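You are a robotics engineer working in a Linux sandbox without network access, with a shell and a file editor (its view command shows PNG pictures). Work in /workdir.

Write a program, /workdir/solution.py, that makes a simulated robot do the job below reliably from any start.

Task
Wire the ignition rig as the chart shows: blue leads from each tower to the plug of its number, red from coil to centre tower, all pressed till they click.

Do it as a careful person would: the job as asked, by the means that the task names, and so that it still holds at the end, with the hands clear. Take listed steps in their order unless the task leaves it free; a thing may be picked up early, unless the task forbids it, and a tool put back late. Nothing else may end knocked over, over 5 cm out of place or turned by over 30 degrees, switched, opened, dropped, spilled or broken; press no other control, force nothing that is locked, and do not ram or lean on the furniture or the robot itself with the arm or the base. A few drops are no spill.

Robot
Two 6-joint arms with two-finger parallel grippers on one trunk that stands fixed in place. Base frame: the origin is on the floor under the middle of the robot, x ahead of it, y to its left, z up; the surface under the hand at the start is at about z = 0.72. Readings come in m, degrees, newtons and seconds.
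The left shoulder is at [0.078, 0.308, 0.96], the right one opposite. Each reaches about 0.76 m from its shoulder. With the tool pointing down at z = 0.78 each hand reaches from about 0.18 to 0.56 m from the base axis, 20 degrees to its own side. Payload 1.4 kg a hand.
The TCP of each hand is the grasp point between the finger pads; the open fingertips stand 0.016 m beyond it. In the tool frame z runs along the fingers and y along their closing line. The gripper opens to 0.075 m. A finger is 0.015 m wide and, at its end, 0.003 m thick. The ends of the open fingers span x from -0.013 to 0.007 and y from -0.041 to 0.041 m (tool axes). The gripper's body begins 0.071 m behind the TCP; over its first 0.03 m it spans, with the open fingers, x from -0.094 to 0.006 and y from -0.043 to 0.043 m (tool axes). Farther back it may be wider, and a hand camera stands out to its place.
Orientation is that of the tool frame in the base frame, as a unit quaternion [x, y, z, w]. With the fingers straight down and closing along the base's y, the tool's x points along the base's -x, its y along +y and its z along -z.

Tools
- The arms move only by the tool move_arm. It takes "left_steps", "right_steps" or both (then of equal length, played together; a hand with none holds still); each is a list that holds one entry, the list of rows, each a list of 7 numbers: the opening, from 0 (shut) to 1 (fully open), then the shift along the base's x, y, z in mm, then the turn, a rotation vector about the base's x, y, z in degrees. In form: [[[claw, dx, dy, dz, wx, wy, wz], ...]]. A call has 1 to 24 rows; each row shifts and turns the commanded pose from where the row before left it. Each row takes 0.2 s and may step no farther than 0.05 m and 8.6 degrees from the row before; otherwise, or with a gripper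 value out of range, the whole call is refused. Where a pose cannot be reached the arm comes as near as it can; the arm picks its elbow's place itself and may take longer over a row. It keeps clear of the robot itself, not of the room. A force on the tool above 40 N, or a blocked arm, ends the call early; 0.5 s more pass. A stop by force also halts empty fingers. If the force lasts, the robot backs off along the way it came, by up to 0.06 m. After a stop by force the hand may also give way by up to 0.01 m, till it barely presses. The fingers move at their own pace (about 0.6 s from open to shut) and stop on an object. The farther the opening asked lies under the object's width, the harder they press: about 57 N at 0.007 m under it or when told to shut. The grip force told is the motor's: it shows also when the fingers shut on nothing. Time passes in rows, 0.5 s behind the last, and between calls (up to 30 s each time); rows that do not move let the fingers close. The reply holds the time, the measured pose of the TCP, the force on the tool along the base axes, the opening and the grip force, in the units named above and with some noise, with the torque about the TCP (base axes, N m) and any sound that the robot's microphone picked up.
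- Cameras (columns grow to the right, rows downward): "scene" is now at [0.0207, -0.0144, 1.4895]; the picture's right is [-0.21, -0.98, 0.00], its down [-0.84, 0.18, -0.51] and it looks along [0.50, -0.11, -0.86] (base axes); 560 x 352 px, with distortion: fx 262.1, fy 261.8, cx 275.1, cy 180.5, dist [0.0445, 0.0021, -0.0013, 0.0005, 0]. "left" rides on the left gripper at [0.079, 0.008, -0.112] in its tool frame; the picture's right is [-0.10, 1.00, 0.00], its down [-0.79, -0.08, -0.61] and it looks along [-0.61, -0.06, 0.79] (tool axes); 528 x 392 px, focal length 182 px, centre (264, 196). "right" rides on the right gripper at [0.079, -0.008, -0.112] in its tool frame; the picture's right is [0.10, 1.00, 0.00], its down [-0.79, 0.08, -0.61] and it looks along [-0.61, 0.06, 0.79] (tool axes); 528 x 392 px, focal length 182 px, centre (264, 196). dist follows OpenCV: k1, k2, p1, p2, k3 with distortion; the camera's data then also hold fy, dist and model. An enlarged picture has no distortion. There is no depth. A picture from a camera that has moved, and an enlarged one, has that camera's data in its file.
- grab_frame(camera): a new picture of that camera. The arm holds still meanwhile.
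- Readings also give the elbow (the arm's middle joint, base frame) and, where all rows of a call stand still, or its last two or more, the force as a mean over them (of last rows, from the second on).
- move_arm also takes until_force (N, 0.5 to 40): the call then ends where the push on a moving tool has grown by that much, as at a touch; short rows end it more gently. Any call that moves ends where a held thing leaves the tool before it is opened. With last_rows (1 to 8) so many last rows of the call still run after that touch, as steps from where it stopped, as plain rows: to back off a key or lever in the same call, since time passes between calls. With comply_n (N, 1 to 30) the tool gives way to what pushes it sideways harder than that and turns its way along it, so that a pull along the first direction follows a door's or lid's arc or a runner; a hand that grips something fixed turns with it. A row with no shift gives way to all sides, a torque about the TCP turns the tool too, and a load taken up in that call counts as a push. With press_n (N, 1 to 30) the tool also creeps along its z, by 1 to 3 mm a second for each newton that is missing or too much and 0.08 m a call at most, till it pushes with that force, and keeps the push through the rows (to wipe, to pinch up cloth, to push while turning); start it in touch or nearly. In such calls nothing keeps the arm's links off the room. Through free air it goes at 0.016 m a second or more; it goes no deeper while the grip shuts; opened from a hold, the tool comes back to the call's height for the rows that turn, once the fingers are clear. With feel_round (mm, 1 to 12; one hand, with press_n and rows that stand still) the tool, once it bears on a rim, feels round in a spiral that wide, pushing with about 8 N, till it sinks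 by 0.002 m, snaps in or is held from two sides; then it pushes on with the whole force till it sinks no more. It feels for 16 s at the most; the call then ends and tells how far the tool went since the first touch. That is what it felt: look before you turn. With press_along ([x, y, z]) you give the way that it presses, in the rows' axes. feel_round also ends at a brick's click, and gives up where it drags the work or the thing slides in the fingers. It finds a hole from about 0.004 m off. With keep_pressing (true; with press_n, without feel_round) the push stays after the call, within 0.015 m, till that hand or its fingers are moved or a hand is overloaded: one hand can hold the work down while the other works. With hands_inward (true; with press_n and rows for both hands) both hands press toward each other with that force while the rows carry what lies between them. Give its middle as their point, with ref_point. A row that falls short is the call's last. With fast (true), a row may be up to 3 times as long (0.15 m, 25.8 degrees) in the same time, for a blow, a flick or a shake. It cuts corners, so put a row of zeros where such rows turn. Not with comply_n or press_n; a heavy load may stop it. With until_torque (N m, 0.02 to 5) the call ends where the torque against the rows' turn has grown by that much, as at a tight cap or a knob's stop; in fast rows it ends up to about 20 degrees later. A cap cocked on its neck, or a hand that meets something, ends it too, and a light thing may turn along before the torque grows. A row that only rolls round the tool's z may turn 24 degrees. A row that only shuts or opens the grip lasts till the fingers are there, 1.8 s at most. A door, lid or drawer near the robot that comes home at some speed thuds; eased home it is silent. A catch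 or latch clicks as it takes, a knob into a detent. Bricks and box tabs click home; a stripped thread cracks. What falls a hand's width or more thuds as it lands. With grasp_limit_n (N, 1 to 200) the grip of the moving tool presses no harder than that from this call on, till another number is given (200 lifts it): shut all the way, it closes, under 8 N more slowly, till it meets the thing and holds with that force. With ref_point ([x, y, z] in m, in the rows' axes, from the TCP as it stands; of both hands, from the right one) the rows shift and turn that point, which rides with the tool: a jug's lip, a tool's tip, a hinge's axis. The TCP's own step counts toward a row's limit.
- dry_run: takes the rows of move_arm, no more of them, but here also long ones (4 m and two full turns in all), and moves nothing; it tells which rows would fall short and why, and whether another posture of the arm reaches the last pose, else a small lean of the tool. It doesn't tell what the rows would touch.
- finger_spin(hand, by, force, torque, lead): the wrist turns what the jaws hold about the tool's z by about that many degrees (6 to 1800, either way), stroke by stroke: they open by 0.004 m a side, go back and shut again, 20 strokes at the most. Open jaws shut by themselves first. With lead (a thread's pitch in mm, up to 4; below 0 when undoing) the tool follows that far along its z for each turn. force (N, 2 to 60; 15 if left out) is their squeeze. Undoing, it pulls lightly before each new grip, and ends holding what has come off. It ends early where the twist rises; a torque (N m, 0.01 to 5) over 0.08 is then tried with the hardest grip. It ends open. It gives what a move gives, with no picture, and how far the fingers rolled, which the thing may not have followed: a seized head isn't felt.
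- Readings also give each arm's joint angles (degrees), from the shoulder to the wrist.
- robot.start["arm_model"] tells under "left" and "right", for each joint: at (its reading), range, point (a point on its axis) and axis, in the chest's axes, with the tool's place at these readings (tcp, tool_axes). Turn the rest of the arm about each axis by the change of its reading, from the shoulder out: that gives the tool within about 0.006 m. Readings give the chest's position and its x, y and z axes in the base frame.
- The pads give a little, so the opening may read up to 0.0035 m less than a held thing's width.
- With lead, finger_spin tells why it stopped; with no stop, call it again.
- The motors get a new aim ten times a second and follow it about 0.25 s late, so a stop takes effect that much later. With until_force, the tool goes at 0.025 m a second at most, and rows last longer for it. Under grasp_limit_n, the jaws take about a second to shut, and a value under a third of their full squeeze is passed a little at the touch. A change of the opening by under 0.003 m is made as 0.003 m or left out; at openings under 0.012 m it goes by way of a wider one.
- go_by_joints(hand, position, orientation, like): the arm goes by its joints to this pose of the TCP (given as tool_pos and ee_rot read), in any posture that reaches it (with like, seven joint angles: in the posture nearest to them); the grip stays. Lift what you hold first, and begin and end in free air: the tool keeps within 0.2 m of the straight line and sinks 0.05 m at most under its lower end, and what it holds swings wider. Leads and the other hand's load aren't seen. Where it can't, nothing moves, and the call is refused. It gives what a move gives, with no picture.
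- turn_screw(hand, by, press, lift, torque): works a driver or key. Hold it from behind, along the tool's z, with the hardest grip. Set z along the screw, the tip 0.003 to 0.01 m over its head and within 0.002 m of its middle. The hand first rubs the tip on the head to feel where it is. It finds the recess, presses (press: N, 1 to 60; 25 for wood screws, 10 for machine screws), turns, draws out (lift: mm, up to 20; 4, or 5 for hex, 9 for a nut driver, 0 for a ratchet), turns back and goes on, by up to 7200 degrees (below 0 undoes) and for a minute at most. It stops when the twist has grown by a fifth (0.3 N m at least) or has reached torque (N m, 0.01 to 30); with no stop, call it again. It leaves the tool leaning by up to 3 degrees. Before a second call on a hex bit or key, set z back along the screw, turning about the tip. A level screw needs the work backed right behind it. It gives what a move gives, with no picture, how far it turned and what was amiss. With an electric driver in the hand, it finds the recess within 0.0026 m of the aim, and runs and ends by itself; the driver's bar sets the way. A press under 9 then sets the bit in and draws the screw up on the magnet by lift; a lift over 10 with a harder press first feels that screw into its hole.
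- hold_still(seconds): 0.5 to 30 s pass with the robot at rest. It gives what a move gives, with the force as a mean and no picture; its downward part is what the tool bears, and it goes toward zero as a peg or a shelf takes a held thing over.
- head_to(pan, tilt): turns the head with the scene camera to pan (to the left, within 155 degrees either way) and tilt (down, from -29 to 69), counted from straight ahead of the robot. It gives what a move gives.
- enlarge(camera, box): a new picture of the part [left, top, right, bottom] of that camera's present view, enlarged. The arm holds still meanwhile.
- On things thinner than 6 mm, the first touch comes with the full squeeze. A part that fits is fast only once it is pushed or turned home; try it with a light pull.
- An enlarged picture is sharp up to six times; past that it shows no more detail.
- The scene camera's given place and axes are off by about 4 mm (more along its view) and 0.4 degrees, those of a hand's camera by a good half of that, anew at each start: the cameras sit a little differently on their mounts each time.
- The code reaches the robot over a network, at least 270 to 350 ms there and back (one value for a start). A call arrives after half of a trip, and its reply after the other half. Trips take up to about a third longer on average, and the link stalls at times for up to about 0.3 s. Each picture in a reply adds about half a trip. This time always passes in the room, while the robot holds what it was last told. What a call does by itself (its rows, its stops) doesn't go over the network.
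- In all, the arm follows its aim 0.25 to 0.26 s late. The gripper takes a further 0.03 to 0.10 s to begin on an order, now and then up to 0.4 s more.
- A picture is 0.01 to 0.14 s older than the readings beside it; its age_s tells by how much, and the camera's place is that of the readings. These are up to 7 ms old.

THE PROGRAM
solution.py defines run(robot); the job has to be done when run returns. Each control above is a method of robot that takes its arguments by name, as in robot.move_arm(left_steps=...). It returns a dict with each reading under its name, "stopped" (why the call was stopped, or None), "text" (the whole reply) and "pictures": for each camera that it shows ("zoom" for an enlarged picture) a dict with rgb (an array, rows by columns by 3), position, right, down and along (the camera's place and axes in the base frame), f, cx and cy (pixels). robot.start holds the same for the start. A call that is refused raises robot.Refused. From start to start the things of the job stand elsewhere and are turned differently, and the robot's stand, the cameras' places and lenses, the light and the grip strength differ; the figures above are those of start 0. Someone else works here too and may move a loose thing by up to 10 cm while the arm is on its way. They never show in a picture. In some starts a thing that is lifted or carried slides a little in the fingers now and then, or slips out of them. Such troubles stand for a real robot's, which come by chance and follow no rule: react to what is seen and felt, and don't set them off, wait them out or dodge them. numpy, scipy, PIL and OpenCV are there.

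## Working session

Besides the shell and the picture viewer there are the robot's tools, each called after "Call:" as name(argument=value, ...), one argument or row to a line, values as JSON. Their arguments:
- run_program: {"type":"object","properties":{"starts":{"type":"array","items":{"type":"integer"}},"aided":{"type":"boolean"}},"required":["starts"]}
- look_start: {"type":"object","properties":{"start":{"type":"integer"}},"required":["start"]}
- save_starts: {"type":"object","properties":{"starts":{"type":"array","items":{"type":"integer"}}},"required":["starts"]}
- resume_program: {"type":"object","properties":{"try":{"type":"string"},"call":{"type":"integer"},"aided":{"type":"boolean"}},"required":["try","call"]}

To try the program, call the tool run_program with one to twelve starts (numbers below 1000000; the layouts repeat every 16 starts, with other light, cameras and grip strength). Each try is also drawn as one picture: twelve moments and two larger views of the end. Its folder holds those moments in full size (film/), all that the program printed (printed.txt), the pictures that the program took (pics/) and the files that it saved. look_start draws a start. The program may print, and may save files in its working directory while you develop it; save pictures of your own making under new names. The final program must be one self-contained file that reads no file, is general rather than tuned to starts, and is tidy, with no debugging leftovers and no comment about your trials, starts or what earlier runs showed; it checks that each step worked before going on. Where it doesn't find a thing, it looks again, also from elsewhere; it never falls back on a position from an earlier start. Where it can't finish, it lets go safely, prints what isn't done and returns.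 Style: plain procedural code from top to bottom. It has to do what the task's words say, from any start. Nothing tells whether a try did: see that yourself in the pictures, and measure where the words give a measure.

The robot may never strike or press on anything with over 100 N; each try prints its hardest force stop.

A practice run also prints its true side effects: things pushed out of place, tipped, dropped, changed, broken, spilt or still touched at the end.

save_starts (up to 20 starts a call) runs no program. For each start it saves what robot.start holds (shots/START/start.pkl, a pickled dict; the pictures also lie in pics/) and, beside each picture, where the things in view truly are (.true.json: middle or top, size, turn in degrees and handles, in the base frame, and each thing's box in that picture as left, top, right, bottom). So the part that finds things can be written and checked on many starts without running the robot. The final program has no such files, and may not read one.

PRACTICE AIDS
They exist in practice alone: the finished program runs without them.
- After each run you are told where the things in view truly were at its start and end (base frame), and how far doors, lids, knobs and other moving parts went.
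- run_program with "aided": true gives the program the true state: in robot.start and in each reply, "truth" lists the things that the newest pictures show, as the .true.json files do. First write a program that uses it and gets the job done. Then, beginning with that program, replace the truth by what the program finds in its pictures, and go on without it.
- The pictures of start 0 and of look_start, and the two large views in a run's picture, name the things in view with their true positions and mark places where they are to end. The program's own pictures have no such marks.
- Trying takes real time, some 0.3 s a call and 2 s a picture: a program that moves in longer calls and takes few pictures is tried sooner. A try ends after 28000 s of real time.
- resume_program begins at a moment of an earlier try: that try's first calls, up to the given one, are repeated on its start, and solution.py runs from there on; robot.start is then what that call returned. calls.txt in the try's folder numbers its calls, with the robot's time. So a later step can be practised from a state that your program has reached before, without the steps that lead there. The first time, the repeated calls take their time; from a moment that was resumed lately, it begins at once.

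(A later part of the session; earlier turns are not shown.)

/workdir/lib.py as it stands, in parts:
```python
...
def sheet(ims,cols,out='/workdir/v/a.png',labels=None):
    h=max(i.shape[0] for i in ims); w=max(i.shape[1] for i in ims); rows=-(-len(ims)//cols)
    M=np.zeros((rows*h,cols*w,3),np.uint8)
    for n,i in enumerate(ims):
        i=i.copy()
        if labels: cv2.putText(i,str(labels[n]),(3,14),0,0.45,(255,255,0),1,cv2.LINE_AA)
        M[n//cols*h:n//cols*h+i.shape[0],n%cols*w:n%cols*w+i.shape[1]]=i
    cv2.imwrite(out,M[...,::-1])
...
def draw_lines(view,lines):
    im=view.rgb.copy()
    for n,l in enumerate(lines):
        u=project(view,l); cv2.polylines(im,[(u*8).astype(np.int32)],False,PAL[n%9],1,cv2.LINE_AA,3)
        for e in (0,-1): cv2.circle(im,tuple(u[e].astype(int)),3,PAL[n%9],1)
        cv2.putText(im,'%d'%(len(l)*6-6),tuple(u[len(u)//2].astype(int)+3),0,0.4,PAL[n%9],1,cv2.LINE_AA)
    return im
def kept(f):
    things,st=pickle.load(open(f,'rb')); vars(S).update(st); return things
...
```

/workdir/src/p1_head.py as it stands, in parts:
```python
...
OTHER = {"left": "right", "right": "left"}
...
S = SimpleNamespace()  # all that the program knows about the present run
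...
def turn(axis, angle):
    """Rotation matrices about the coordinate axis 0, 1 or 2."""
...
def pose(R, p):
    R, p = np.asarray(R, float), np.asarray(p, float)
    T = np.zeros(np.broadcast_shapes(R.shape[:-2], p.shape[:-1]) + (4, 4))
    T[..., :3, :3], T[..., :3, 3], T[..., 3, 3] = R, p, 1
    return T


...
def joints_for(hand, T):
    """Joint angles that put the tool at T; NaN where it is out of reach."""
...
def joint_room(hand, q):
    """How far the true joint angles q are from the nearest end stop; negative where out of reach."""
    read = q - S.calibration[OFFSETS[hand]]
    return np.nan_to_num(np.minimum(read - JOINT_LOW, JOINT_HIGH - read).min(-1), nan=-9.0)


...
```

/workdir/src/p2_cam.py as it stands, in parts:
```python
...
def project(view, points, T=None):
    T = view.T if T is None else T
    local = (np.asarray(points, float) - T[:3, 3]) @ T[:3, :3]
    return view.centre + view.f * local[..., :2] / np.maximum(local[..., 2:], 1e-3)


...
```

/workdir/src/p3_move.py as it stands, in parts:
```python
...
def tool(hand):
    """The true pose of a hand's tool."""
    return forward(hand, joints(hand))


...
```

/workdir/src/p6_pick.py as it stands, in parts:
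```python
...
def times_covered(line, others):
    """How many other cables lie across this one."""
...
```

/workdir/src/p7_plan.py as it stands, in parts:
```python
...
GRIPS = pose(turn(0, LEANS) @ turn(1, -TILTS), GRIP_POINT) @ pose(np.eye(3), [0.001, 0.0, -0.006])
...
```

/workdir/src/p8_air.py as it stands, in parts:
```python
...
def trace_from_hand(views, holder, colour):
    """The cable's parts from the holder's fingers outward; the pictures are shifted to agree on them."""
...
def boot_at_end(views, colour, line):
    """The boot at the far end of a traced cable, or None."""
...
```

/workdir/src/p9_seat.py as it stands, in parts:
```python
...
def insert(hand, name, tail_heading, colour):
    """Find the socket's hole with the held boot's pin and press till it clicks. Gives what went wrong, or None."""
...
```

Call:
run_program(
  starts=[0,1,2,3,4,7],
)

```text
start 0: the program ran to its end; ended at 302 s after 134 calls; force stops 0; side effects: blue lead is still touched; picture: runs/019_start0/film.png
truly, at the start (base frame, m): blue ignition lead middle [0.459, 0.083, 0.751]; black boot middle [0.393, 0.079, 0.731], turned -73.0 degrees; black boot middle [0.549, 0.088, 0.727], turned -96.0 degrees; blue ignition lead middle [0.484, 0.154, 0.73]; black boot middle [0.384, 0.166, 0.728], turned 104.0 degrees; black boot middle [0.573, 0.143, 0.728], turned 17.0 degrees; blue ignition lead middle [0.533, 0.12, 0.747]; black boot middle [0.404, 0.13, 0.738], turned -51.0 degrees; black boot middle [0.674, 0.146, 0.73], turned 87.0 degrees; blue ignition lead middle [0.564, -0.359, 0.736]; black boot middle [0.403, -0.362, 0.728], turned -56.0 degrees; black boot middle [0.687, -0.31, 0.728], turned 87.0 degrees; blue ignition lead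 middle [0.527, -0.369, 0.736]; black boot middle [0.468, -0.448, 0.729], turned -61.0 degrees; black boot middle [0.587, -0.297, 0.729], turned 138.0 degrees; blue ignition lead middle [0.534, -0.38, 0.732]
truly, at the end (base frame, m): blue ignition lead middle [0.458, 0.091, 0.741]; black boot middle [0.392, 0.082, 0.727], turned 126.0 degrees; black boot middle [0.549, 0.089, 0.728], turned -100.0 degrees; blue ignition lead middle [0.393, 0.016, 1.174]; black boot middle [0.472, 0.065, 1.194], turned -25.0 degrees; black boot middle [0.328, -0.015, 1.133], turned -105.0 degrees; blue ignition lead middle [0.537, 0.12, 0.746]; black boot middle [0.41, 0.144, 0.736], turned -58.0 degrees; black boot middle [0.68, 0.13, 0.73], turned 89.0 degrees; blue ignition lead middle [0.564, -0.359, 0.736]; black boot middle [0.403, -0.362, 0.728], turned -56.0 degrees; black boot middle [0.687, -0.31, 0.728], turned 87.0 degrees; blue ignition lead middle [0.527, -0.369, 0.736]; black boot middle [0.468, -0.448, 0.729], turned -61.0 degrees; black boot middle [0.587, -0.297, 0.729], turned 138.0 degrees; blue ignition lead middle [0.534, -0.38, 0.732]
[9 10s cpu0] True [ 0.425  -0.1361 -0.0004 -0.0039]
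[10 10s cpu0] [0.284 0.002 0.073 0.23 ]
[26 59s cpu1] True
[50 123s cpu1] True
[51 130s cpu1] checkpoint 
[70 164s cpu4] pick 0.25 ('left', 'blue')
[72 171s cpu4] checkpoint 
[81 190s cpu6]    boot [array([ 0.18,  0.16,  0.09, -0.1 ]), array([ 0.06,  0.13,  0.16, -0.01]), array([0.34, 0.06, 0.11, 0.05])]
[81 190s cpu6]    boot [array([0.46, 0.52, 0.16, 0.06]), array([0.35, 0.54, 0.02, 0.28]), array([ 0.05,  0.33,  0.26, -0.02])]
[81 190s cpu6] take [180, 84] 0 cost inf
[89 205s cpu8]    boot [array([0.22, 0.1 , 0.11, 0.14]), array([0.03, 0.08, 0.19, 0.01]), array([-0.04,  0.23,  0.26,  0.  ])]
[89 205s cpu8]    boot [array([0.39, 0.14, 0.13, 0.01]), array([-0.04,  0.11,  0.01,  0.06]), array([ 0.25,  0.04, -0.01, -0.11])]
[89 205s cpu8] take [336, 96] 0 cost inf
[97 222s cpu9]    boot [array([0.11, 0.06, 0.19, 0.04]), array([0.16, 0.04, 0.2 , 0.06]), array([0.01, 0.08, 0.01, 0.1 ])]
[97 222s cpu10]    boot [array([ 0.28,  0.22, -0.02, -0.07]), array([ 0.05,  0.09, -0.06,  0.22]), array([0.47, 0.22, 0.16, 0.04])]
[97 222s cpu10] take [336, 96] 0 cost inf
[106 243s cpu11]    boot [array([-0.1 ,  0.1 ,  0.29, -0.01]), array([0.07, 0.16, 0.02, 0.2 ]), array([-0.01,  0.13,  0.16,  0.14])]
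[106 243s cpu12]    boot [array([0.87, 0.23, 0.47, 0.04]), array([0.35, 0.19, 0.7 , 0.3 ]), array([0.34, 0.21, 0.65, 0.34])]
[106 243s cpu12] take [180, 108] 1 cost inf
[115 262s cpu13]    boot [array([ 0.17,  0.31, -0.09, -0.02]), array([ 0.08,  0.13, -0.01,  0.02]), array([-0.01,  0.35, -0.14,  0.03])]
[115 262s cpu14]    boot [array([0.22, 0.54, 0.33, 0.71]), array([0.17, 0.1 , 0.16, 0.11]), array([0.45, 0.28, 0.23, 0.58])]
[115 262s cpu14] take [180, 102] 1 cost inf
[123 279s cpu15]    boot [array([ 0.  ,  0.28,  0.04, -0.03]), array([-0.02,  0.02,  0.1 ,  0.02]), array([ 0.  ,  0.05,  0.15, -0.03])]
[123 279s cpu16]    boot [array([ 0.3 , -0.02,  0.44,  0.03]), array([ 0.24, -0.04,  0.39,  0.13]), array([ 0.24, -0.08,  0.35,  0.02])]
[123 279s cpu16] take [168, 90] 0 cost inf
[132 297s cpu17]    boot [array([ 0.13,  0.14,  0.24, -0.03]), array([0.04, 0.36, 0.07, 0.1 ]), array([ 0.13,  0.14,  0.23, -0.03])]
[132 297s cpu17]    boot [array([0.08, 0.15, 0.45, 0.05]), array([ 0.15,  0.14, -0.04,  0.08]), array([0.15, 0.26, 0.18, 0.03])]
[132 297s cpu17] take [336, 90] 0 cost inf
[133 302s cpu17] first no grip

start 1: the program ran to its end; ended at 337 s after 156 calls; force stops 0; side effects: blue lead b is still touched; picture: runs/019_start1/film.png
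truly, at the start (base frame, m): blue ignition lead middle [0.426, 0.066, 0.738]; black boot middle [0.273, 0.055, 0.746], turned -90.0 degrees; black boot middle [0.579, 0.055, 0.746], turned 90.0 degrees; blue ignition lead middle [0.515, 0.145, 0.74]; black boot middle [0.364, 0.112, 0.728], turned -160.0 degrees; black boot middle [0.633, 0.112, 0.728], turned 65.0 degrees; blue ignition lead middle [0.483, 0.061, 0.731]; black boot middle [0.387, 0.044, 0.729], turned -121.0 degrees; black boot middle [0.53, 0.014, 0.73], turned 45.0 degrees; blue ignition lead middle [0.496, -0.284, 0.725]; black boot middle [0.353, -0.352, 0.728], turned 9.0 degrees; black boot middle [0.601, -0.253, 0.728], turned -84.0 degrees; blue ignition lead middle [0.427, -0.456, 0.734]; black boot middle [0.309, -0.43, 0.728], turned -61.0 degrees; blue ignition lead middle [0.395, -0.35, 0.729]; black boot middle [0.253, -0.434, 0.728], turned -49.0 degrees
truly, at the end (base frame, m): blue ignition lead middle [0.426, 0.066, 0.738]; black boot middle [0.273, 0.055, 0.746], turned -90.0 degrees; black boot middle [0.579, 0.055, 0.746], turned 90.0 degrees; blue ignition lead middle [0.515, 0.145, 0.74]; black boot middle [0.364, 0.112, 0.728], turned -160.0 degrees; black boot middle [0.633, 0.112, 0.728], turned 65.0 degrees; blue ignition lead middle [0.483, 0.061, 0.731]; black boot middle [0.387, 0.044, 0.729], turned -121.0 degrees; black boot middle [0.53, 0.014, 0.73], turned 45.0 degrees; blue ignition lead middle [0.496, -0.284, 0.725]; black boot middle [0.353, -0.352, 0.728], turned 10.0 degrees; black boot middle [0.601, -0.253, 0.728], turned -89.0 degrees; blue ignition lead middle [0.358, -0.011, 1.169]; black boot middle [0.388, -0.033, 1.026], turned 95.0 degrees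; black boot middle [0.394, 0.023, 1.285], turned 109.0 degrees; blue ignition lead middle [0.395, -0.35, 0.729]
[9 10s cpu0] True [ 0.3734 -0.1305 -0.001   0.0048]
[10 10s cpu0] [ 0.277 -0.048  0.009  0.228]
[26 63s cpu1] True
[47 123s cpu1] True
[48 128s cpu1] checkpoint 
[67 158s cpu3] pick -0.25 ('right', 'blue')
[68 164s cpu3] checkpoint 
[77 182s cpu4]    boot [array([0.58, 0.74, 0.72, 0.85]), array([0.56, 0.73, 0.72, 0.85]), array([0.56, 0.73, 0.73, 0.86])]
[77 182s cpu5]    boot [array([0.54, 0.7 , 0.66, 0.95]), array([0.55, 0.69, 0.66, 0.95]), array([0.54, 0.69, 0.65, 0.94])]
[77 182s cpu5] take [186, 102] 2 cost 0.2
[77 182s cpu5]    move [  0.   0. -22.] [ 0.4782 -0.0584  1.2725] boot [0.419  0.0378 1.1549] grip [-20.   0.   0.]
[82 193s cpu6]    follow [0.58 0.81 0.71] [-2.2 -3.3  1.4] [-0.  1. -0.]
[85 193s cpu6]    follow [0.6  0.81 0.72] [-0.  -0.3 -0.3] [-0. -0. -1.]
[91 200s cpu6]    follow [0.57 0.82 0.72] [0.  0.4 0.3] [1. 0. 1.]
[96 208s cpu6] closed 0.0111
[99 208s cpu6]    grip left [0.46 0.56 0.52] [ 0.6  0.1 -1.7] [-3.  1.  0.]
[99 208s cpu6] plan cost 1.014399130198206 0.9451393343922861
[99 208s cpu6] first None
[101 213s cpu6] checkpoint 
[109 229s cpu7]    boot [array([0.69, 0.45, 0.61, 0.88]), array([0.7 , 0.46, 0.62, 0.87]), array([0.69, 0.42, 0.33, 0.87])]
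[109 229s cpu7] take [294] 1 cost 211.5
[118 249s cpu8]    boot [array([0.46, 0.45, 0.85, 0.84]), array([0.46, 0.44, 0.84, 0.84]), array([0.45, 0.43, 0.85, 0.84])]
[118 249s cpu8] take [294] 1 cost inf
[126 262s cpu10]    boot [array([0.8 , 0.82, 0.47, 0.88]), array([0.8 , 0.81, 0.46, 0.88]), array([0.8 , 0.83, 0.48, 0.89])]
[126 262s cpu10] take [300] 1 cost inf
[134 278s cpu11]    boot [array([0.9 , 0.47, 0.91, 0.86]), array([0.92, 0.49, 0.9 , 0.87]), array([0.89, 0.46, 0.91, 0.86])]
[134 278s cpu11] take [300] 1 cost 213.2
[143 297s cpu12]    boot [array([0.67, 0.37, 0.8 , 0.88]), array([0.67, 0.34, 0.82, 0.85]), array([0.45, 0.32, 0.64, 0.64])]
[143 297s cpu12] take [300] 1 cost 5.6
[143 297s cpu12]    move [-15. -25.   4.] [ 0.4909 -0.0712  1.2673] boot [ 0.6575 -0.1316  1.0855] grip [-20. -20.   3.]
[145 305s cpu16] take [0] 0 cost inf
[154 331s cpu18]    boot [array([ 0.  , -0.04,  0.  ,  0.9 ]), array([0.  , 0.16, 0.  , 0.83]), array([0.  , 0.07, 0.  , 0.93])]
[154 331s cpu18] take [294] 0 cost inf
[155 337s cpu18] second no grip

start 2: the program ran to its end; ended at 195 s after 79 calls; force stops 0; side effects: blue lead is still touched; picture: runs/019_start2/film.png
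truly, at the start (base frame, m): blue ignition lead middle [0.44, 0.124, 0.744]; black boot middle [0.4, 0.114, 0.728], turned -177.0 degrees; black boot middle [0.554, 0.135, 0.728], turned -127.0 degrees; blue ignition lead middle [0.586, 0.158, 0.744]; black boot middle [0.423, 0.156, 0.74], turned -79.0 degrees; black boot middle [0.714, 0.188, 0.729], turned 78.0 degrees; blue ignition lead middle [0.505, 0.244, 0.726]; black boot middle [0.399, 0.197, 0.728], turned 132.0 degrees; black boot middle [0.65, 0.249, 0.728], turned -87.0 degrees; blue ignition lead middle [0.497, -0.323, 0.74]; black boot middle [0.402, -0.3, 0.728], turned 23.0 degrees; blue ignition lead middle [0.399, -0.328, 0.74]; black boot middle [0.342, -0.38, 0.728], turned 135.0 degrees; black boot middle [0.536, -0.32, 0.728], turned 149.0 degrees; blue ignition lead middle [0.391, -0.339, 0.727]; black boot middle [0.273, -0.384, 0.738], turned 112.0 degrees
truly, at the end (base frame, m): blue ignition lead middle [0.44, 0.124, 0.744]; black boot middle [0.4, 0.114, 0.728], turned -177.0 degrees; black boot middle [0.554, 0.135, 0.728], turned -127.0 degrees; blue ignition lead middle [0.586, 0.158, 0.744]; black boot middle [0.423, 0.156, 0.74], turned -79.0 degrees; black boot middle [0.714, 0.188, 0.729], turned 78.0 degrees; blue ignition lead middle [0.505, 0.244, 0.726]; black boot middle [0.399, 0.197, 0.728], turned 132.0 degrees; black boot middle [0.65, 0.249, 0.728], turned -87.0 degrees; blue ignition lead middle [0.393, -0.042, 1.159]; black boot middle [0.457, -0.034, 1.108], turned 47.0 degrees; black boot middle [0.37, -0.067, 1.087], turned -89.0 degrees; blue ignition lead middle [0.47, -0.035, 1.058]; black boot middle [0.499, -0.039, 0.993], turned 37.0 degrees; black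 boot middle [0.374, 0.0, 1.036], turned 74.0 degrees; blue ignition lead middle [0.444, -0.049, 0.879]
[9 10s cpu0] True [ 0.4247 -0.0842 -0.0002 -0.0031]
[10 10s cpu0] [ 0.257  0.018 -0.027  0.23 ]
[29 66s cpu1] True
[48 125s cpu1] True
[49 131s cpu2] checkpoint 
[68 165s cpu3] pick -0.25 ('right', 'blue')
[69 171s cpu3] checkpoint 
[78 192s cpu5]    boot [array([0.37, 0.59, 0.49, 0.35]), array([0.37, 0.59, 0.58, 0.36]), array([0.55, 0.3 , 0.23, 0.03])]
[78 192s cpu5] first tangled

start 3: the program ran to its end; ended at 389 s after 190 calls; force stops 0; side effects: blue lead a is still touched; blue lead b is still touched; picture: runs/019_start3/film.png
truly, at the start (base frame, m): blue ignition lead middle [0.494, 0.113, 0.735]; black boot middle [0.358, 0.077, 0.728], turned -146.0 degrees; black boot middle [0.63, 0.076, 0.74], turned 24.0 degrees; blue ignition lead middle [0.407, 0.159, 0.735]; black boot middle [0.32, 0.146, 0.728], turned 58.0 degrees; black boot middle [0.507, 0.142, 0.728], turned 76.0 degrees; blue ignition lead middle [0.624, 0.065, 0.733]; black boot middle [0.586, -0.01, 0.727], turned 163.0 degrees; black boot middle [0.687, 0.193, 0.728], turned -89.0 degrees; blue ignition lead middle [0.452, -0.287, 0.727]; black boot middle [0.374, -0.286, 0.74], turned 90.0 degrees; black boot middle [0.546, -0.244, 0.729], turned -26.0 degrees; blue ignition lead middle [0.375, -0.345, 0.742]; black boot middle [0.312, -0.446, 0.729], turned 169.0 degrees; black boot middle [0.5, -0.321, 0.728], turned 164.0 degrees; blue ignition lead middle [0.302, -0.437, 0.733]
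truly, at the end (base frame, m): blue ignition lead middle [0.494, 0.113, 0.735]; black boot middle [0.358, 0.077, 0.728], turned -146.0 degrees; black boot middle [0.63, 0.076, 0.74], turned 24.0 degrees; blue ignition lead middle [0.407, 0.159, 0.735]; black boot middle [0.32, 0.146, 0.728], turned 58.0 degrees; black boot middle [0.507, 0.142, 0.728], turned 76.0 degrees; blue ignition lead middle [0.624, 0.065, 0.733]; black boot middle [0.586, -0.01, 0.727], turned 163.0 degrees; black boot middle [0.687, 0.193, 0.728], turned -89.0 degrees; blue ignition lead middle [0.452, -0.287, 0.728]; black boot middle [0.546, -0.244, 0.729], turned -23.0 degrees; blue ignition lead middle [0.438, 0.024, 1.012]; black boot middle [0.358, 0.0, 0.929], turned -25.0 degrees; black boot middle [0.432, 0.035, 1.018], turned -65.0 degrees; blue ignition lead middle [0.302, -0.436, 0.725]; black boot middle [0.228, -0.344, 0.728], turned -69.0 degrees
77, 0.18, 0.93]), array([0.12, 0.26, 0.24, 0.26])]
[121 275s cpu11] take [198, 0] 1 cost inf
[129 291s cpu12]    boot [array([0.85, 0.78, 0.89, 0.89]), array([0.83, 0.79, 0.88, 0.89]), array([0.5 , 0.54, 0.29, 0.26])]
[129 291s cpu13]    boot [array([ 0.08,  0.36,  0.26, -0.11]), array([ 0.73,  0.66,  0.32, -0.11]), array([ 0.76,  0.74,  0.25, -0.09])]
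[129 291s cpu13] take [180, 120] 2 cost 3.6
[129 291s cpu13]    move [ 27.  27. -43.] [ 0.4547 -0.1053  1.2305] boot [ 0.4117 -0.107   1.112 ] grip [30.  0.  0.]
[137 309s cpu14]    boot [array([0.7 , 0.74, 0.31, 0.89]), array([0.68, 0.74, 0.26, 0.89]), array([0.26, 0.64, 0.47, 0.06])]
[137 309s cpu15]    boot [array([ 0.02,  0.21, -0.08,  0.43]), array([0.03, 0.46, 0.6 , 0.08]), array([-0.13,  0.33,  0.47,  0.09])]
[137 309s cpu15] take [192, 114] 1 cost 5.7
[137 309s cpu15]    move [  0.   0. -29.] [ 0.3929 -0.1687  1.213 ] boot [ 0.5129 -0.1869  1.1167] grip [30.  0.  0.]
[142 323s cpu15]    follow [0.47 0.43] [-6.5 -1.8 -4.3] [ 1.  2. -1.]
[144 323s cpu15]    follow [0.48 0.43] [ 0.3  0.7 -0.8] [-0. -0.  0.]
[148 328s cpu16]    follow [0.42 0.3 ] [-0.9 -0.6  3.3] [-1. -0.  0.]
[150 328s cpu16]    follow [0.42 0.29] [-0.8 -1.   1.9] [-0. -0. -0.]
[154 335s cpu16] closed 0.0105
[155 335s cpu16]    grip left [0.38] [-1.2 -0.4  2.8] [-0.  0.  1.]
[155 335s cpu16] plan cost 1.9016437051566137 0.8989484685741992
[155 335s cpu16] first None
[156 337s cpu16] checkpoint 
[165 356s cpu17]    boot [array([0.71, 0.78, 0.75, 0.85]), array([0.7 , 0.75, 0.73, 0.85]), array([0.71, 0.76, 0.73, 0.84])]
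[165 356s cpu17] take [294] 1 cost 0.6
[165 356s cpu17]    move [0. 0. 6.] [0.4793 0.0835 1.3093] boot [0.385  0.0197 1.0892] grip [20. 20.  3.]
[170 363s cpu17]    follow [0.6  0.78 0.56] [-5.8  2.8  5.2] [ 1.  0. -0.]
[173 363s cpu17]    follow [0.56 0.78 0.59] [-0.2  0.1  0.2] [-3. -1. -1.]
[178 370s cpu18]    follow [0.65 0.8  0.57] [ 1.  -1.  -0.9] [3. 2. 1.]
[184 378s cpu18] closed 0.0109
[187 378s cpu18]    grip right [0.38 0.53 0.46] [1.3 1.1 1. ] [ 1. -2. -2.]
[187 378s cpu18] plan cost 2.429933648699798 1.9598049793320067
[187 378s cpu18] second None
[187 378s cpu18] checkpoint 
[187 378s cpu18] seat {'left': 'plug 5', 'right': 'tower 5'} {'left': np.float64(60.0), 'right': np.float64(100.0)} cost 2.4 {'left': np.float64(0.5), 'right': np.float64(0.5)}
   [189] STOP stopped in row 8 (left hand): the arm was blocked (arm near the other arm); the commanded pose is now the measured one
[189 389s cpu18] seated no way

start 4: the program ran to its end; ended at 330 s after 152 calls; force stops 0; side effects: blue lead b is still touched; picture: runs/019_start4/film.png
truly, at the start (base frame, m): blue ignition lead middle [0.286, 0.362, 0.736]; black boot middle [0.238, 0.328, 0.728], turned 99.0 degrees; black boot middle [0.324, 0.452, 0.728], turned -143.0 degrees; blue ignition lead middle [0.456, 0.395, 0.752]; black boot middle [0.347, 0.394, 0.728], turned 42.0 degrees; black boot middle [0.442, 0.382, 0.732], turned 32.0 degrees; blue ignition lead middle [0.256, 0.479, 0.727]; black boot middle [0.19, 0.334, 0.73], turned -44.0 degrees; black boot middle [0.316, 0.621, 0.735], turned -23.0 degrees; blue ignition lead middle [0.613, 0.167, 0.725]; black boot middle [0.53, 0.028, 0.729], turned 121.0 degrees; black boot middle [0.65, 0.277,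 0.728], turned -23.0 degrees; blue ignition lead middle [0.581, 0.093, 0.726]; black boot middle [0.551, -0.015, 0.728], turned -169.0 degrees; black boot middle [0.617, 0.225, 0.729], turned -120.0 degrees; blue ignition lead middle [0.675, 0.017, 0.718]
truly, at the end (base frame, m): blue ignition lead middle [0.286, 0.362, 0.736]; black boot middle [0.238, 0.328, 0.728], turned 99.0 degrees; black boot middle [0.324, 0.452, 0.728], turned -143.0 degrees; blue ignition lead middle [0.458, 0.064, 1.264]; black boot middle [0.456, 0.07, 1.141], turned 65.0 degrees; black boot middle [0.452, 0.042, 1.27], turned 54.0 degrees; blue ignition lead middle [0.256, 0.479, 0.727]; black boot middle [0.19, 0.334, 0.73], turned -44.0 degrees; black boot middle [0.316, 0.621, 0.735], turned -23.0 degrees; blue ignition lead middle [0.613, 0.167, 0.725]; black boot middle [0.53, 0.028, 0.729], turned 121.0 degrees; black boot middle [0.65, 0.277, 0.728], turned -23.0 degrees; blue ignition lead middle [0.581, 0.093, 0.726]; black boot middle [0.551, -0.015, 0.728], turned -169.0 degrees; black boot middle [0.617, 0.225, 0.729], turned -120.0 degrees; blue ignition lead middle [0.675, 0.017, 0.718]
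[9 10s cpu0] True [0.3897 0.2064 0.0001 0.7885]
[10 10s cpu0] [ 0.264 -0.04   0.099  0.228]
[28 67s cpu1] True
[48 126s cpu1] True
[49 132s cpu1] checkpoint 
[67 163s cpu4] pick 0.25 ('left', 'blue')
[68 168s cpu4] checkpoint 
[76 185s cpu5]    boot [array([0.85, 0.87, 0.54, 0.86]), array([0.55, 0.1 , 0.08, 0.65]), array([0.77, 0.83, 0.5 , 0.86])]
[76 185s cpu6]    boot [array([0.81, 0.59, 0.56, 0.75]), array([0.81, 0.59, 0.57, 0.76]), array([0.48, 0.22, 0.26, 0.38])]
[76 185s cpu6] take [144, 156] 2 cost 2.9
[76 185s cpu6]    move [ 0.  0. -5.] [0.4515 0.0834 1.2617] boot [0.4615 0.0488 1.1534] grip [49. 19.  9.]
[81 193s cpu6]    follow [0.78 0.76 0.65] [-1.9 -0.5  0.1] [-0. -0. -1.]
[86 198s cpu7]    follow [0.82 0.76 0.62] [ 0.2  0.2 -0.6] [ 0. -1. -0.]
[89 203s cpu7] closed 0.0102
[92 203s cpu7]    grip right [0.65 0.73 0.51] [ 2.1 -1.7 -1. ] [ 4.  3. -2.]
[92 203s cpu7] plan cost 2.179021354965184 1.4584438993591018
[92 203s cpu7] first None
[94 208s cpu7] checkpoint 
[102 223s cpu8]    boot [array([ 0.02, -0.02,  0.14,  0.  ]), array([0.01, 0.13, 0.04, 0.  ]), array([0.02, 0.08, 0.09, 0.  ])]
[102 223s cpu8] take [336] 0 cost inf
[110 239s cpu9]    boot [array([0.84, 0.84, 0.49, 0.88]), array([0.26, 0.59, 0.18, 0.82]), array([0.85, 0.84, 0.5 , 0.88])]
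[110 239s cpu9] take [294] 1 cost inf
[118 256s cpu10]    boot [array([ 0.31, -0.1 , -0.03,  0.09]), array([ 0.04, -0.01,  0.27, -0.06]), array([0.14, 0.09, 0.1 , 0.09])]
[118 256s cpu10] take [42] 0 cost inf
[126 274s cpu12]    boot [array([-0.04, -0.09,  0.52,  0.17]), array([-0.08,  0.31,  0.09,  0.39]), array([-0.04, -0.09,  0.19,  0.06])]
[126 274s cpu12] take [90] 0 cost inf
[134 290s cpu12]    boot [array([-0.03,  0.51, -0.06,  0.14]), array([0.01, 0.11, 0.04, 0.08]), array([-0.06, -0.06, -0.03,  0.11])]
[134 290s cpu13] take [84] 0 cost inf
[142 307s cpu14]    boot [array([0.59, 0.83, 0.79, 0.79]), array([0.24, 0.72, 0.37, 0.34]), array([0.43, 0.76, 0.3 , 0.73])]
[142 307s cpu14] take [300] 1 cost inf
[150 325s cpu14] take [0] 0 cost inf
[151 329s cpu14] second no grip

start 7: the program ran to its end; ended at 357 s after 162 calls; force stops 0; side effects: blue lead a is still touched; blue lead b is still touched; blue lead is still touched; picture: runs/019_start7/film.png
truly, at the start (base frame, m): blue ignition lead middle [0.576, 0.05, 0.737]; black boot middle [0.46, 0.062, 0.728], turned 83.0 degrees; black boot middle [0.615, 0.093, 0.727], turned -31.0 degrees; blue ignition lead middle [0.625, 0.091, 0.736]; black boot middle [0.462, 0.102, 0.728], turned -63.0 degrees; black boot middle [0.736, 0.104, 0.73], turned 161.0 degrees; blue ignition lead middle [0.614, 0.15, 0.744]; black boot middle [0.453, 0.158, 0.74], turned -82.0 degrees; black boot middle [0.724, 0.173, 0.73], turned 100.0 degrees; blue ignition lead middle [0.56, -0.311, 0.725]; black boot middle [0.441, -0.352, 0.728], turned 100.0 degrees; black boot middle [0.702, -0.269, 0.728], turned -129.0 degrees; blue ignition lead middle [0.441, -0.382, 0.748]; black boot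 middle [0.293, -0.322, 0.72], turned 121.0 degrees; black boot middle [0.549, -0.442, 0.737], turned 114.0 degrees; blue ignition lead middle [0.616, -0.386, 0.736]
truly, at the end (base frame, m): blue ignition lead middle [0.576, 0.05, 0.737]; black boot middle [0.46, 0.062, 0.728], turned 83.0 degrees; black boot middle [0.615, 0.093, 0.727], turned -31.0 degrees; blue ignition lead middle [0.625, 0.091, 0.736]; black boot middle [0.462, 0.102, 0.728], turned -63.0 degrees; black boot middle [0.736, 0.104, 0.73], turned 161.0 degrees; blue ignition lead middle [0.614, 0.15, 0.744]; black boot middle [0.453, 0.158, 0.74], turned -82.0 degrees; black boot middle [0.724, 0.173, 0.73], turned 100.0 degrees; blue ignition lead middle [0.56, -0.311, 0.725]; black boot middle [0.441, -0.352, 0.728], turned 100.0 degrees; black boot middle [0.702, -0.269, 0.728], turned -129.0 degrees; blue ignition lead middle [0.369, 0.031, 1.351]; black boot middle [0.461, 0.048, 1.282], turned -79.0 degrees; black boot middle [0.364, 0.102, 1.396], turned -154.0 degrees; blue ignition lead middle [0.616, -0.386, 0.736]
[9 10s cpu0] True [ 0.4798 -0.1329 -0.0001 -0.0007]
[10 10s cpu0] [ 0.272 -0.03   0.14   0.234]
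[28 65s cpu1] True
[50 134s cpu2] True
[51 140s cpu2] checkpoint 
[72 177s cpu3] pick -0.25 ('right', 'blue')
[73 183s cpu4] checkpoint 
[82 202s cpu5]    boot [array([0.18, 0.33, 0.02, 0.1 ]), array([ 0.03,  0.04, -0.11,  0.65]), array([ 0.12, -0.06,  0.2 ,  0.05])]
[82 202s cpu6]    boot [array([0.54, 0.76, 0.42, 0.04]), array([ 0.57,  0.77,  0.4 , -0.  ]), array([ 0.37,  0.46,  0.46, -0.05])]
[82 202s cpu6] take [126, 138] 1 cost 0.4
[82 202s cpu6]    move [  0.   0. -28.] [ 0.4996 -0.0445  1.2954] boot [ 0.5628 -0.1214  1.177 ] grip [ 49. -28. -13.]
[87 215s cpu6]    follow [0.57 0.99] [-4.4  3.4 -0.5] [10.  3.  6.]
[89 215s cpu6]    follow [0.53 0.98] [-0.6  0.5  1.3] [-2. -1. -2.]
[92 220s cpu6]    follow [0.52] [ 2.8 -0.4 -1.2] [2. 0. 0.]
[93 220s cpu6]    follow [0.53] [-0.3 -0.6  0.4] [-1.  0. -1.]
[99 228s cpu6] closed 0.0106
[100 228s cpu6]    grip left [0.63] [ 2.2 -1.8  1.8] [10. -6.  4.]
[100 228s cpu6] plan cost 0.9580677583847395 1.3112233737251622
[100 228s cpu6] first None
[102 232s cpu6] checkpoint 
[110 247s cpu7]    boot [array([ 0.11,  0.  , -0.03,  0.27]), array([ 0.13,  0.  , -0.06,  0.23]), array([0.34, 0.  , 0.07, 0.03])]
[110 247s cpu8] take [210] 0 cost inf
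[119 265s cpu9]    boot [array([0.  , 0.06, 0.53, 0.2 ]), array([0.  , 0.02, 0.51, 0.12]), array([0.  , 0.06, 0.15, 0.16])]
[119 265s cpu9] take [180] 0 cost inf
[127 282s cpu10]    boot [array([0.18, 0.  , 0.  , 0.05]), array([0.09, 0.  , 0.  , 0.15]), array([ 0.15,  0.  ,  0.  , -0.02])]
[127 282s cpu10] take [234] 0 cost inf
[135 299s cpu11]    boot [array([0.  , 0.  , 0.11, 0.35]), array([0.  , 0.15, 0.17, 0.16]), array([0.  , 0.15, 0.15, 0.09])]
[135 299s cpu11] take [186] 0 cost inf
[143 314s cpu12]    boot [array([ 0.22, -0.1 ,  0.11,  0.06]), array([0.09, 0.2 , 0.  , 0.11]), array([ 0.31, -0.16,  0.24,  0.04])]
[143 314s cpu12] take [336] 0 cost inf
[152 334s cpu13]    boot [array([0.  , 0.24, 0.  , 0.11]), array([0.  , 0.04, 0.09, 0.01]), array([0.  , 0.04, 0.08, 0.02])]
[152 334s cpu13] take [174] 0 cost inf
[160 351s cpu14]    boot [array([ 0.1 ,  0.  , -0.03,  0.06]), array([ 0.12,  0.  , -0.  ,  0.07]), array([ 0.46, -0.11, -0.12,  0.22])]
[160 351s cpu14] take [186] 0 cost inf
[161 356s cpu14] second no grip
```

```bash
cd /workdir && cat > t17.py <<'E'
from lib import *
ims=[];lab=[]
for a in sys.argv[2:]:
    s,n=a.split(':')
    f=glob.glob(f'runs/{sys.argv[1]}_start{s}/keep_{int(n):04d}_air.pkl')[0]
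    V,h,c=kept(f)[:3]
    P=trace_from_hand(V,h,c)
    for v in (V+V)[:4]: ims.append(cv2.resize(draw_lines(v,P),(480,330))); lab.append(a+v.camera)
sheet(ims,4,labels=lab)
E
python3 t17.py 019 0:81 1:126 4:110 7:119
```

```text
(no output)
```

View /workdir/v/a.png

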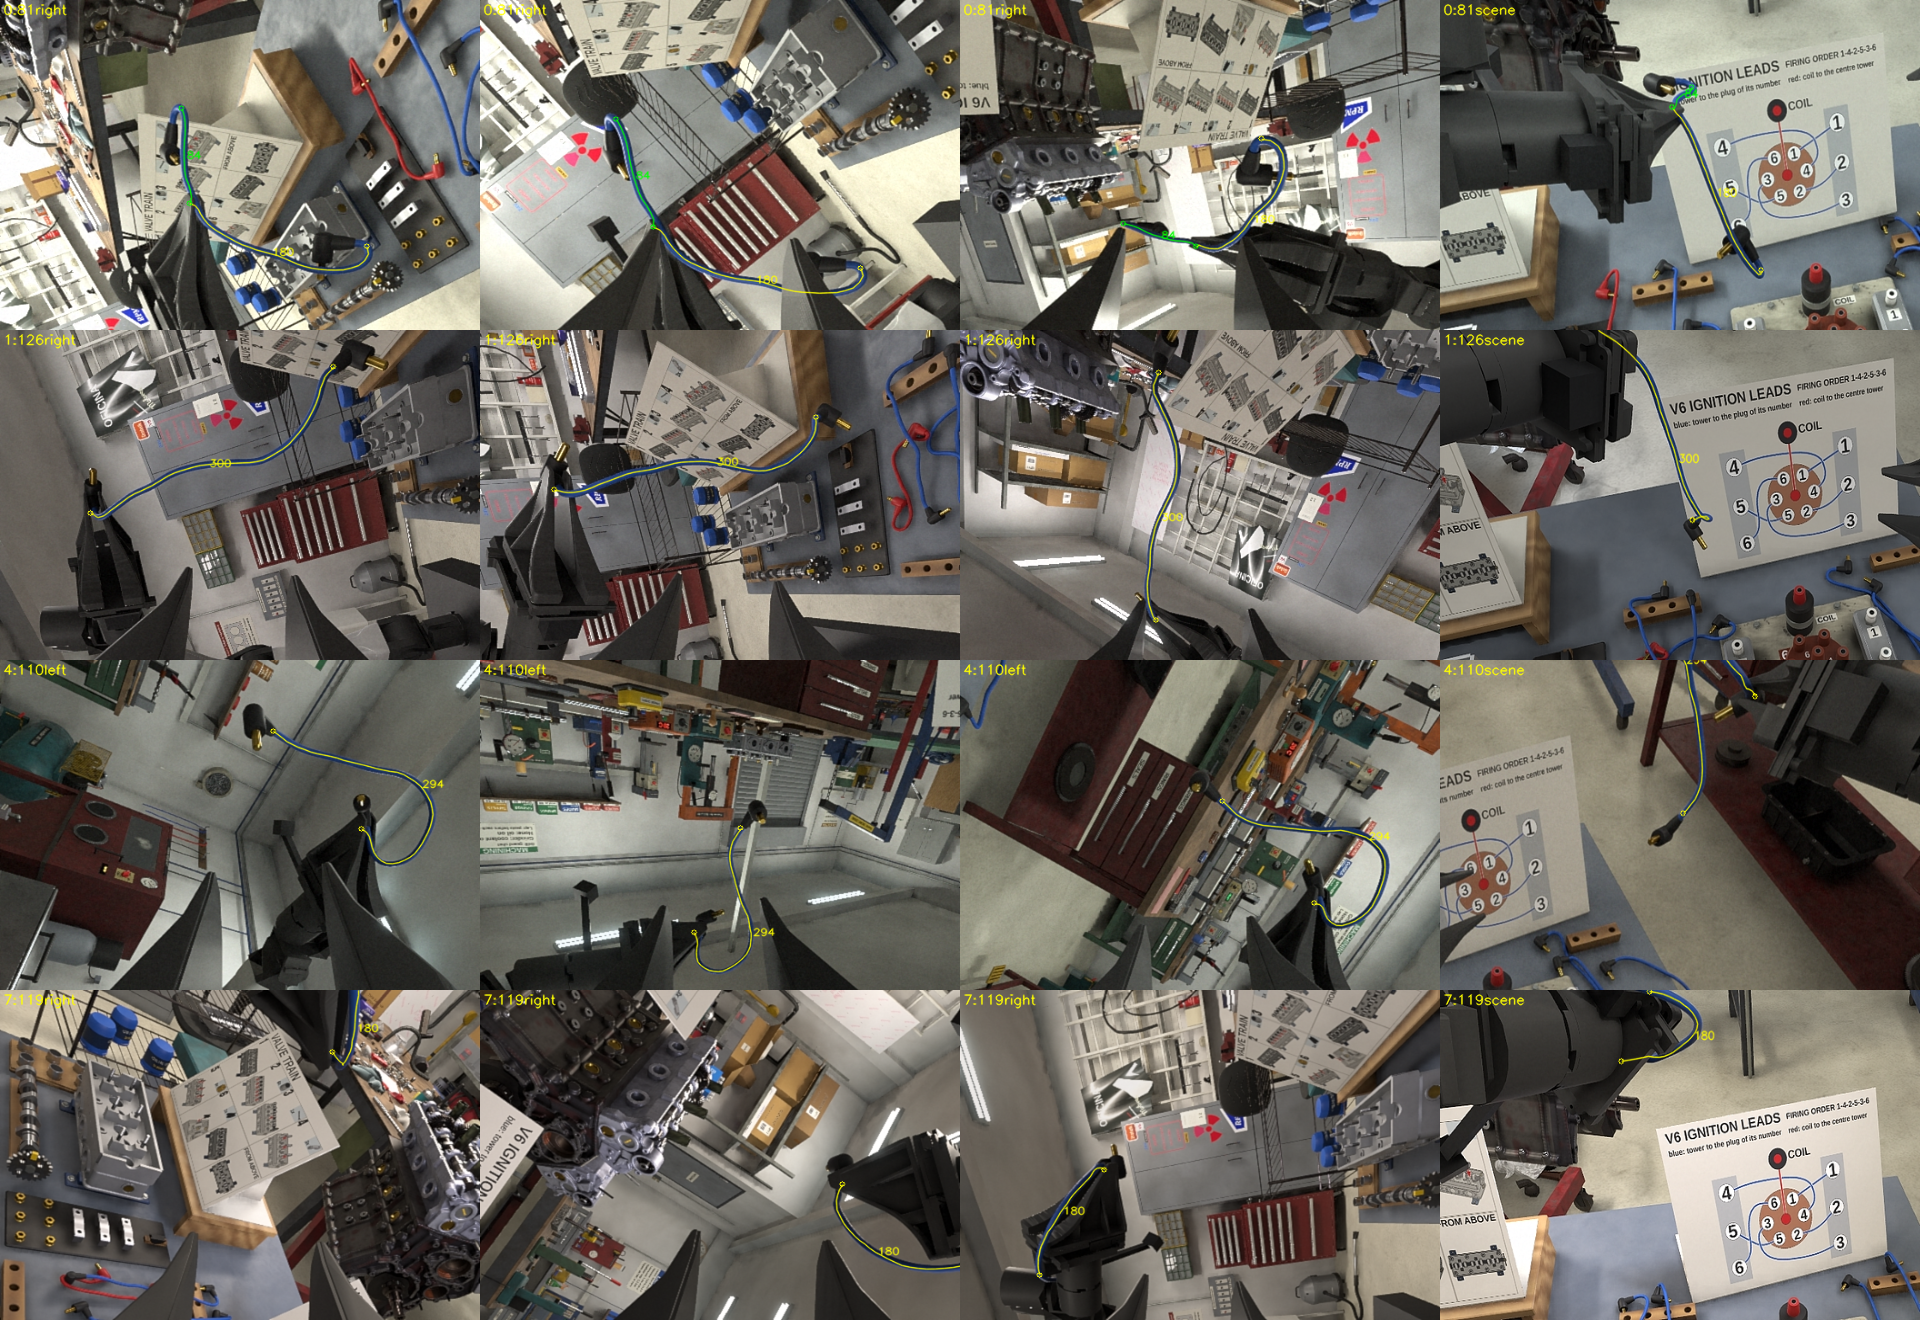

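```bash
cd /workdir && cat > t18.py <<'E'
from lib import *
import lib
lib.say=lambda *a:None
for a in sys.argv[2:]:
    s,n=a.split(':')
    f=glob.glob(f'runs/{sys.argv[1]}_start{s}/keep_{int(n):04d}_air.pkl')[0]
    V,h,c=kept(f)[:3]
    P=trace_from_hand(V,h,c); B=boot_at_end(V,c,P[0]); T=tool(h); hand=OTHER[h]
    print(a,h,'tool z',T[:3,2].round(2),'-x',-T[:3,0].round(2),'| boot rel',(B-T)[:3,3].round(2),'pin',B[:3,2].round(2),'tail',-B[:3,0].round(2))
    ho=[];ta=[]
    for yaw in np.radians(np.arange(-180,180,20)):
        places=[0.43,0,1.26]+S.random.normal(size=(400,3))*[.06,.08,.04]
        moves=pose(turn(2,yaw),places)@pose(np.eye(3),-T[:3,3])
        ok=joint_room(h,joints_for(h,moves@T))>0.1
        ok2=joint_room(hand,joints_for(hand,moves[:,None]@B@GRIPS))>0.1
        ho.append(int(ok.mean()*99)); ta.append(int(ok2.any(0).sum()))
    print('   holder',' '.join('%2d'%x for x in ho)); print('   taker ',' '.join('%2d'%x for x in ta))
E
python3 t18.py 019 1:109 1:118 1:126 1:134 1:143 4:110 4:142 3:165
```

```text
1:109 left tool z [ 0.66 -0.7  -0.26] -x [-0.64 -0.71  0.29] | boot rel [ 0.04 -0.06 -0.25] pin [-0.55 -0.56 -0.62] tail [-0.31 -0.56  0.77]
   holder  0  0  0  0  0  0  2 50 86 89 80 60 27  1  0  0  0  0
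   taker  78 77 67 56 44 34 17  4  0  3 19 27 33 41 50 57 69 78
1:118 left tool z [ 0.72 -0.69 -0.07] -x [-0.69 -0.72 -0.03] | boot rel [ 0.05 -0.06 -0.26] pin [-0.63 -0.49 -0.6 ] tail [-0.38 -0.48  0.79]
   holder  0  0  0  0  0  0 26 89 97 98 95 88 49  5  0  0  0  0
   taker  78 78 77 60 55 38 21  8  0  1 11 18 28 36 47 53 62 75
1:126 left tool z [ 0.71 -0.58 -0.39] -x [-0.67 -0.73 -0.14] | boot rel [ 0.04 -0.04 -0.27] pin [-0.67 -0.41 -0.62] tail [-0.42 -0.48  0.77]
   holder  0  0  0  0  0  0  0  0 45 80 69 40  5  0  0  0  0  0
   taker  78 78 75 69 55 42 28 12  1  0  5 18 34 36 46 54 65 76
1:134 left tool z [ 0.91 -0.18 -0.38] -x [-0.18 -0.98  0.05] | boot rel [ 0.06 -0.02 -0.27] pin [-0.32 -0.74 -0.6 ] tail [-0.06 -0.61  0.79]
   holder  0  0  0  0  0  2 52 85 78 54 18  0  0  0  0  0  0  0
   taker  76 67 60 45 31 13  2  0  7 15 23 34 40 52 60 71 78 78
1:143 left tool z [ 0.96  0.11 -0.25] -x [ 0.21 -0.88  0.43] | boot rel [ 0.07 -0.01 -0.24] pin [ 0.25 -0.75 -0.61] tail [ 0.36 -0.52  0.78]
   holder  0  0  0  0 34 81 91 85 74 36  7  0  0  0  0  0  0  0
   taker  59 46 34 15  4  2  8 18 30 36 44 50 61 75 78 78 77 69
4:110 right tool z [ 0.41  0.9  -0.13] -x [-0.77  0.42  0.48] | boot rel [ 0.02  0.05 -0.15] pin [-0.92  0.29  0.24] tail [ 0.11 -0.42  0.9 ]
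   holder  0  0  0  0  5 40 73 91 95 94 82 22  0  0  0  0  0  0
   taker  70 59 46 31 21 10  4  0  0  0  3 17 30 40 48 56 65 72
4:142 right tool z [0.57 0.81 0.16] -x [-0.68  0.35  0.64] | boot rel [ 0.03  0.03 -0.14] pin [-0.7   0.67  0.26] tail [-0.13 -0.48  0.87]
   holder  0  0  0  0  0 38 86 96 98 98 98 76 13  0  0  0  0  0
   taker  70 74 57 50 35 23 14  4  2  0  0  1 11 26 37 48 58 64
3:165 left tool z [ 0.67 -0.68 -0.3 ] -x [-0.6  -0.73  0.33] | boot rel [-0.1  -0.05 -0.22] pin [0.31 0.67 0.67] tail [-0.13 -0.67  0.73]
   holder  0  0  0  0  0  0  3 54 81 86 72 53 18  0  0  0  0  0
   taker   0  5 10 17 17 16 17 20 23 18 20 19 11 11  4  0  0  0
```

```bash
cd /workdir && cat > t19.py <<'E'
from lib import *
ims=[];lab=[]
for a in sys.argv[1:]:
    r,s=a.split(':')[:2]
    f=sorted(glob.glob(f'runs/{r}_start{s}/keep_*pick.pkl'))[int((a.split(':')+[0])[2])]
    V,found,options=kept(f)
    L=[l for _,l in found]
    print(a,[(k,c,6*len(l)-6,times_covered(l,[o for o in L if o is not l])) for k,(c,l) in enumerate(found)],[(round(float(o[0]),1),o[2]) for o in options])
    T=min(options)[3] if options else np.eye(4)
    for v in (V+V)[:3]:
        im=draw_lines(v,L) if v is V[0] else v.rgb.copy(); cv2.circle(im,tuple(project(v,T[:3,3]).astype(int)),6,(255,255,255),1)
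        ims.append(cv2.resize(im,None,fx=1.15,fy=1.15)); lab.append(a)
sheet(ims,3,labels=lab)
E
python3 t19.py 018:5 019:2; python3 - <<'E'
import sys; sys.path.insert(0,'/workdir')
from lib import *
print(open('/workdir/runs/019_start3/calls.txt').read()[-900:])
E
ls runs/019_start3 | head -40
```

```text
018:5 [(0, 'blue', 300, np.int64(1)), (1, 'blue', 108, np.int64(0)), (2, 'blue', 156, np.int64(1)), (3, 'blue', 246, np.int64(0))] [(1.6, 'right'), (3.1, 'right'), (3.4, 'right'), (0.2, 'right')]
019:2 [(0, 'blue', 282, np.int64(2)), (1, 'blue', 252, np.int64(1)), (2, 'blue', 288, np.int64(0))] [(3.0, 'right'), (1.6, 'right'), (0.0, 'right')]
328.1 s enlarge
148 328.6 s enlarge
149 329.3 s enlarge
150 329.8 s enlarge
151 331.5 s move_arm
152 332.6 s move_arm
153 333.8 s move_arm
154 335.2 s move_arm
155 335.6 s enlarge
156 337.1 s move_arm
157 343.1 s move_arm
158 345.1 s move_arm
159 348.4 s move_arm
160 348.8 s enlarge
161 352.7 s move_arm
162 353.0 s enlarge
163 355.8 s move_arm
164 356.2 s enlarge
165 356.7 s enlarge
166 360.8 s move_arm
167 363.2 s hold_still
168 363.5 s enlarge
169 364.1 s enlarge
170 364.7 s enlarge
171 365.4 s enlarge
172 365.9 s enlarge
173 366.5 s enlarge
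174 368.5 s move_arm
175 369.6 s move_arm
176 369.9 s enlarge
177 370.4 s enlarge
178 371.0 s enlarge
179 372.7 s move_arm
180 373.8 s move_arm
181 374.9 s move_arm
182 376.0 s move_arm
183 377.0 s move_arm
184 378.3 s move_arm
185 378.6 s enlarge
186 379.2 s enlarge
187 379.7 s enlarge
188 386.3 s move_arm
189 388.6 s move_arm
190 388.9 s enlarge

calls.txt
ck_0053.pkl
ck_0072.pkl
ck_0156.pkl
ck_0187.pkl
film
film.png
keep_0062_pick.pkl
keep_0080_air.pkl
keep_0088_air.pkl
keep_0096_air.pkl
keep_0100_hand.pkl
keep_0102_hand.pkl
keep_0106_hand.pkl
keep_0121_air.pkl
keep_0129_air.pkl
keep_0137_air.pkl
keep_0142_hand.pkl
keep_0144_hand.pkl
keep_0148_hand.pkl
keep_0150_hand.pkl
keep_0155_hand.pkl
keep_0165_air.pkl
keep_0170_hand.pkl
keep_0173_hand.pkl
keep_0178_hand.pkl
keep_0187_hand.pkl
pics
printed.txt
solution.py
```

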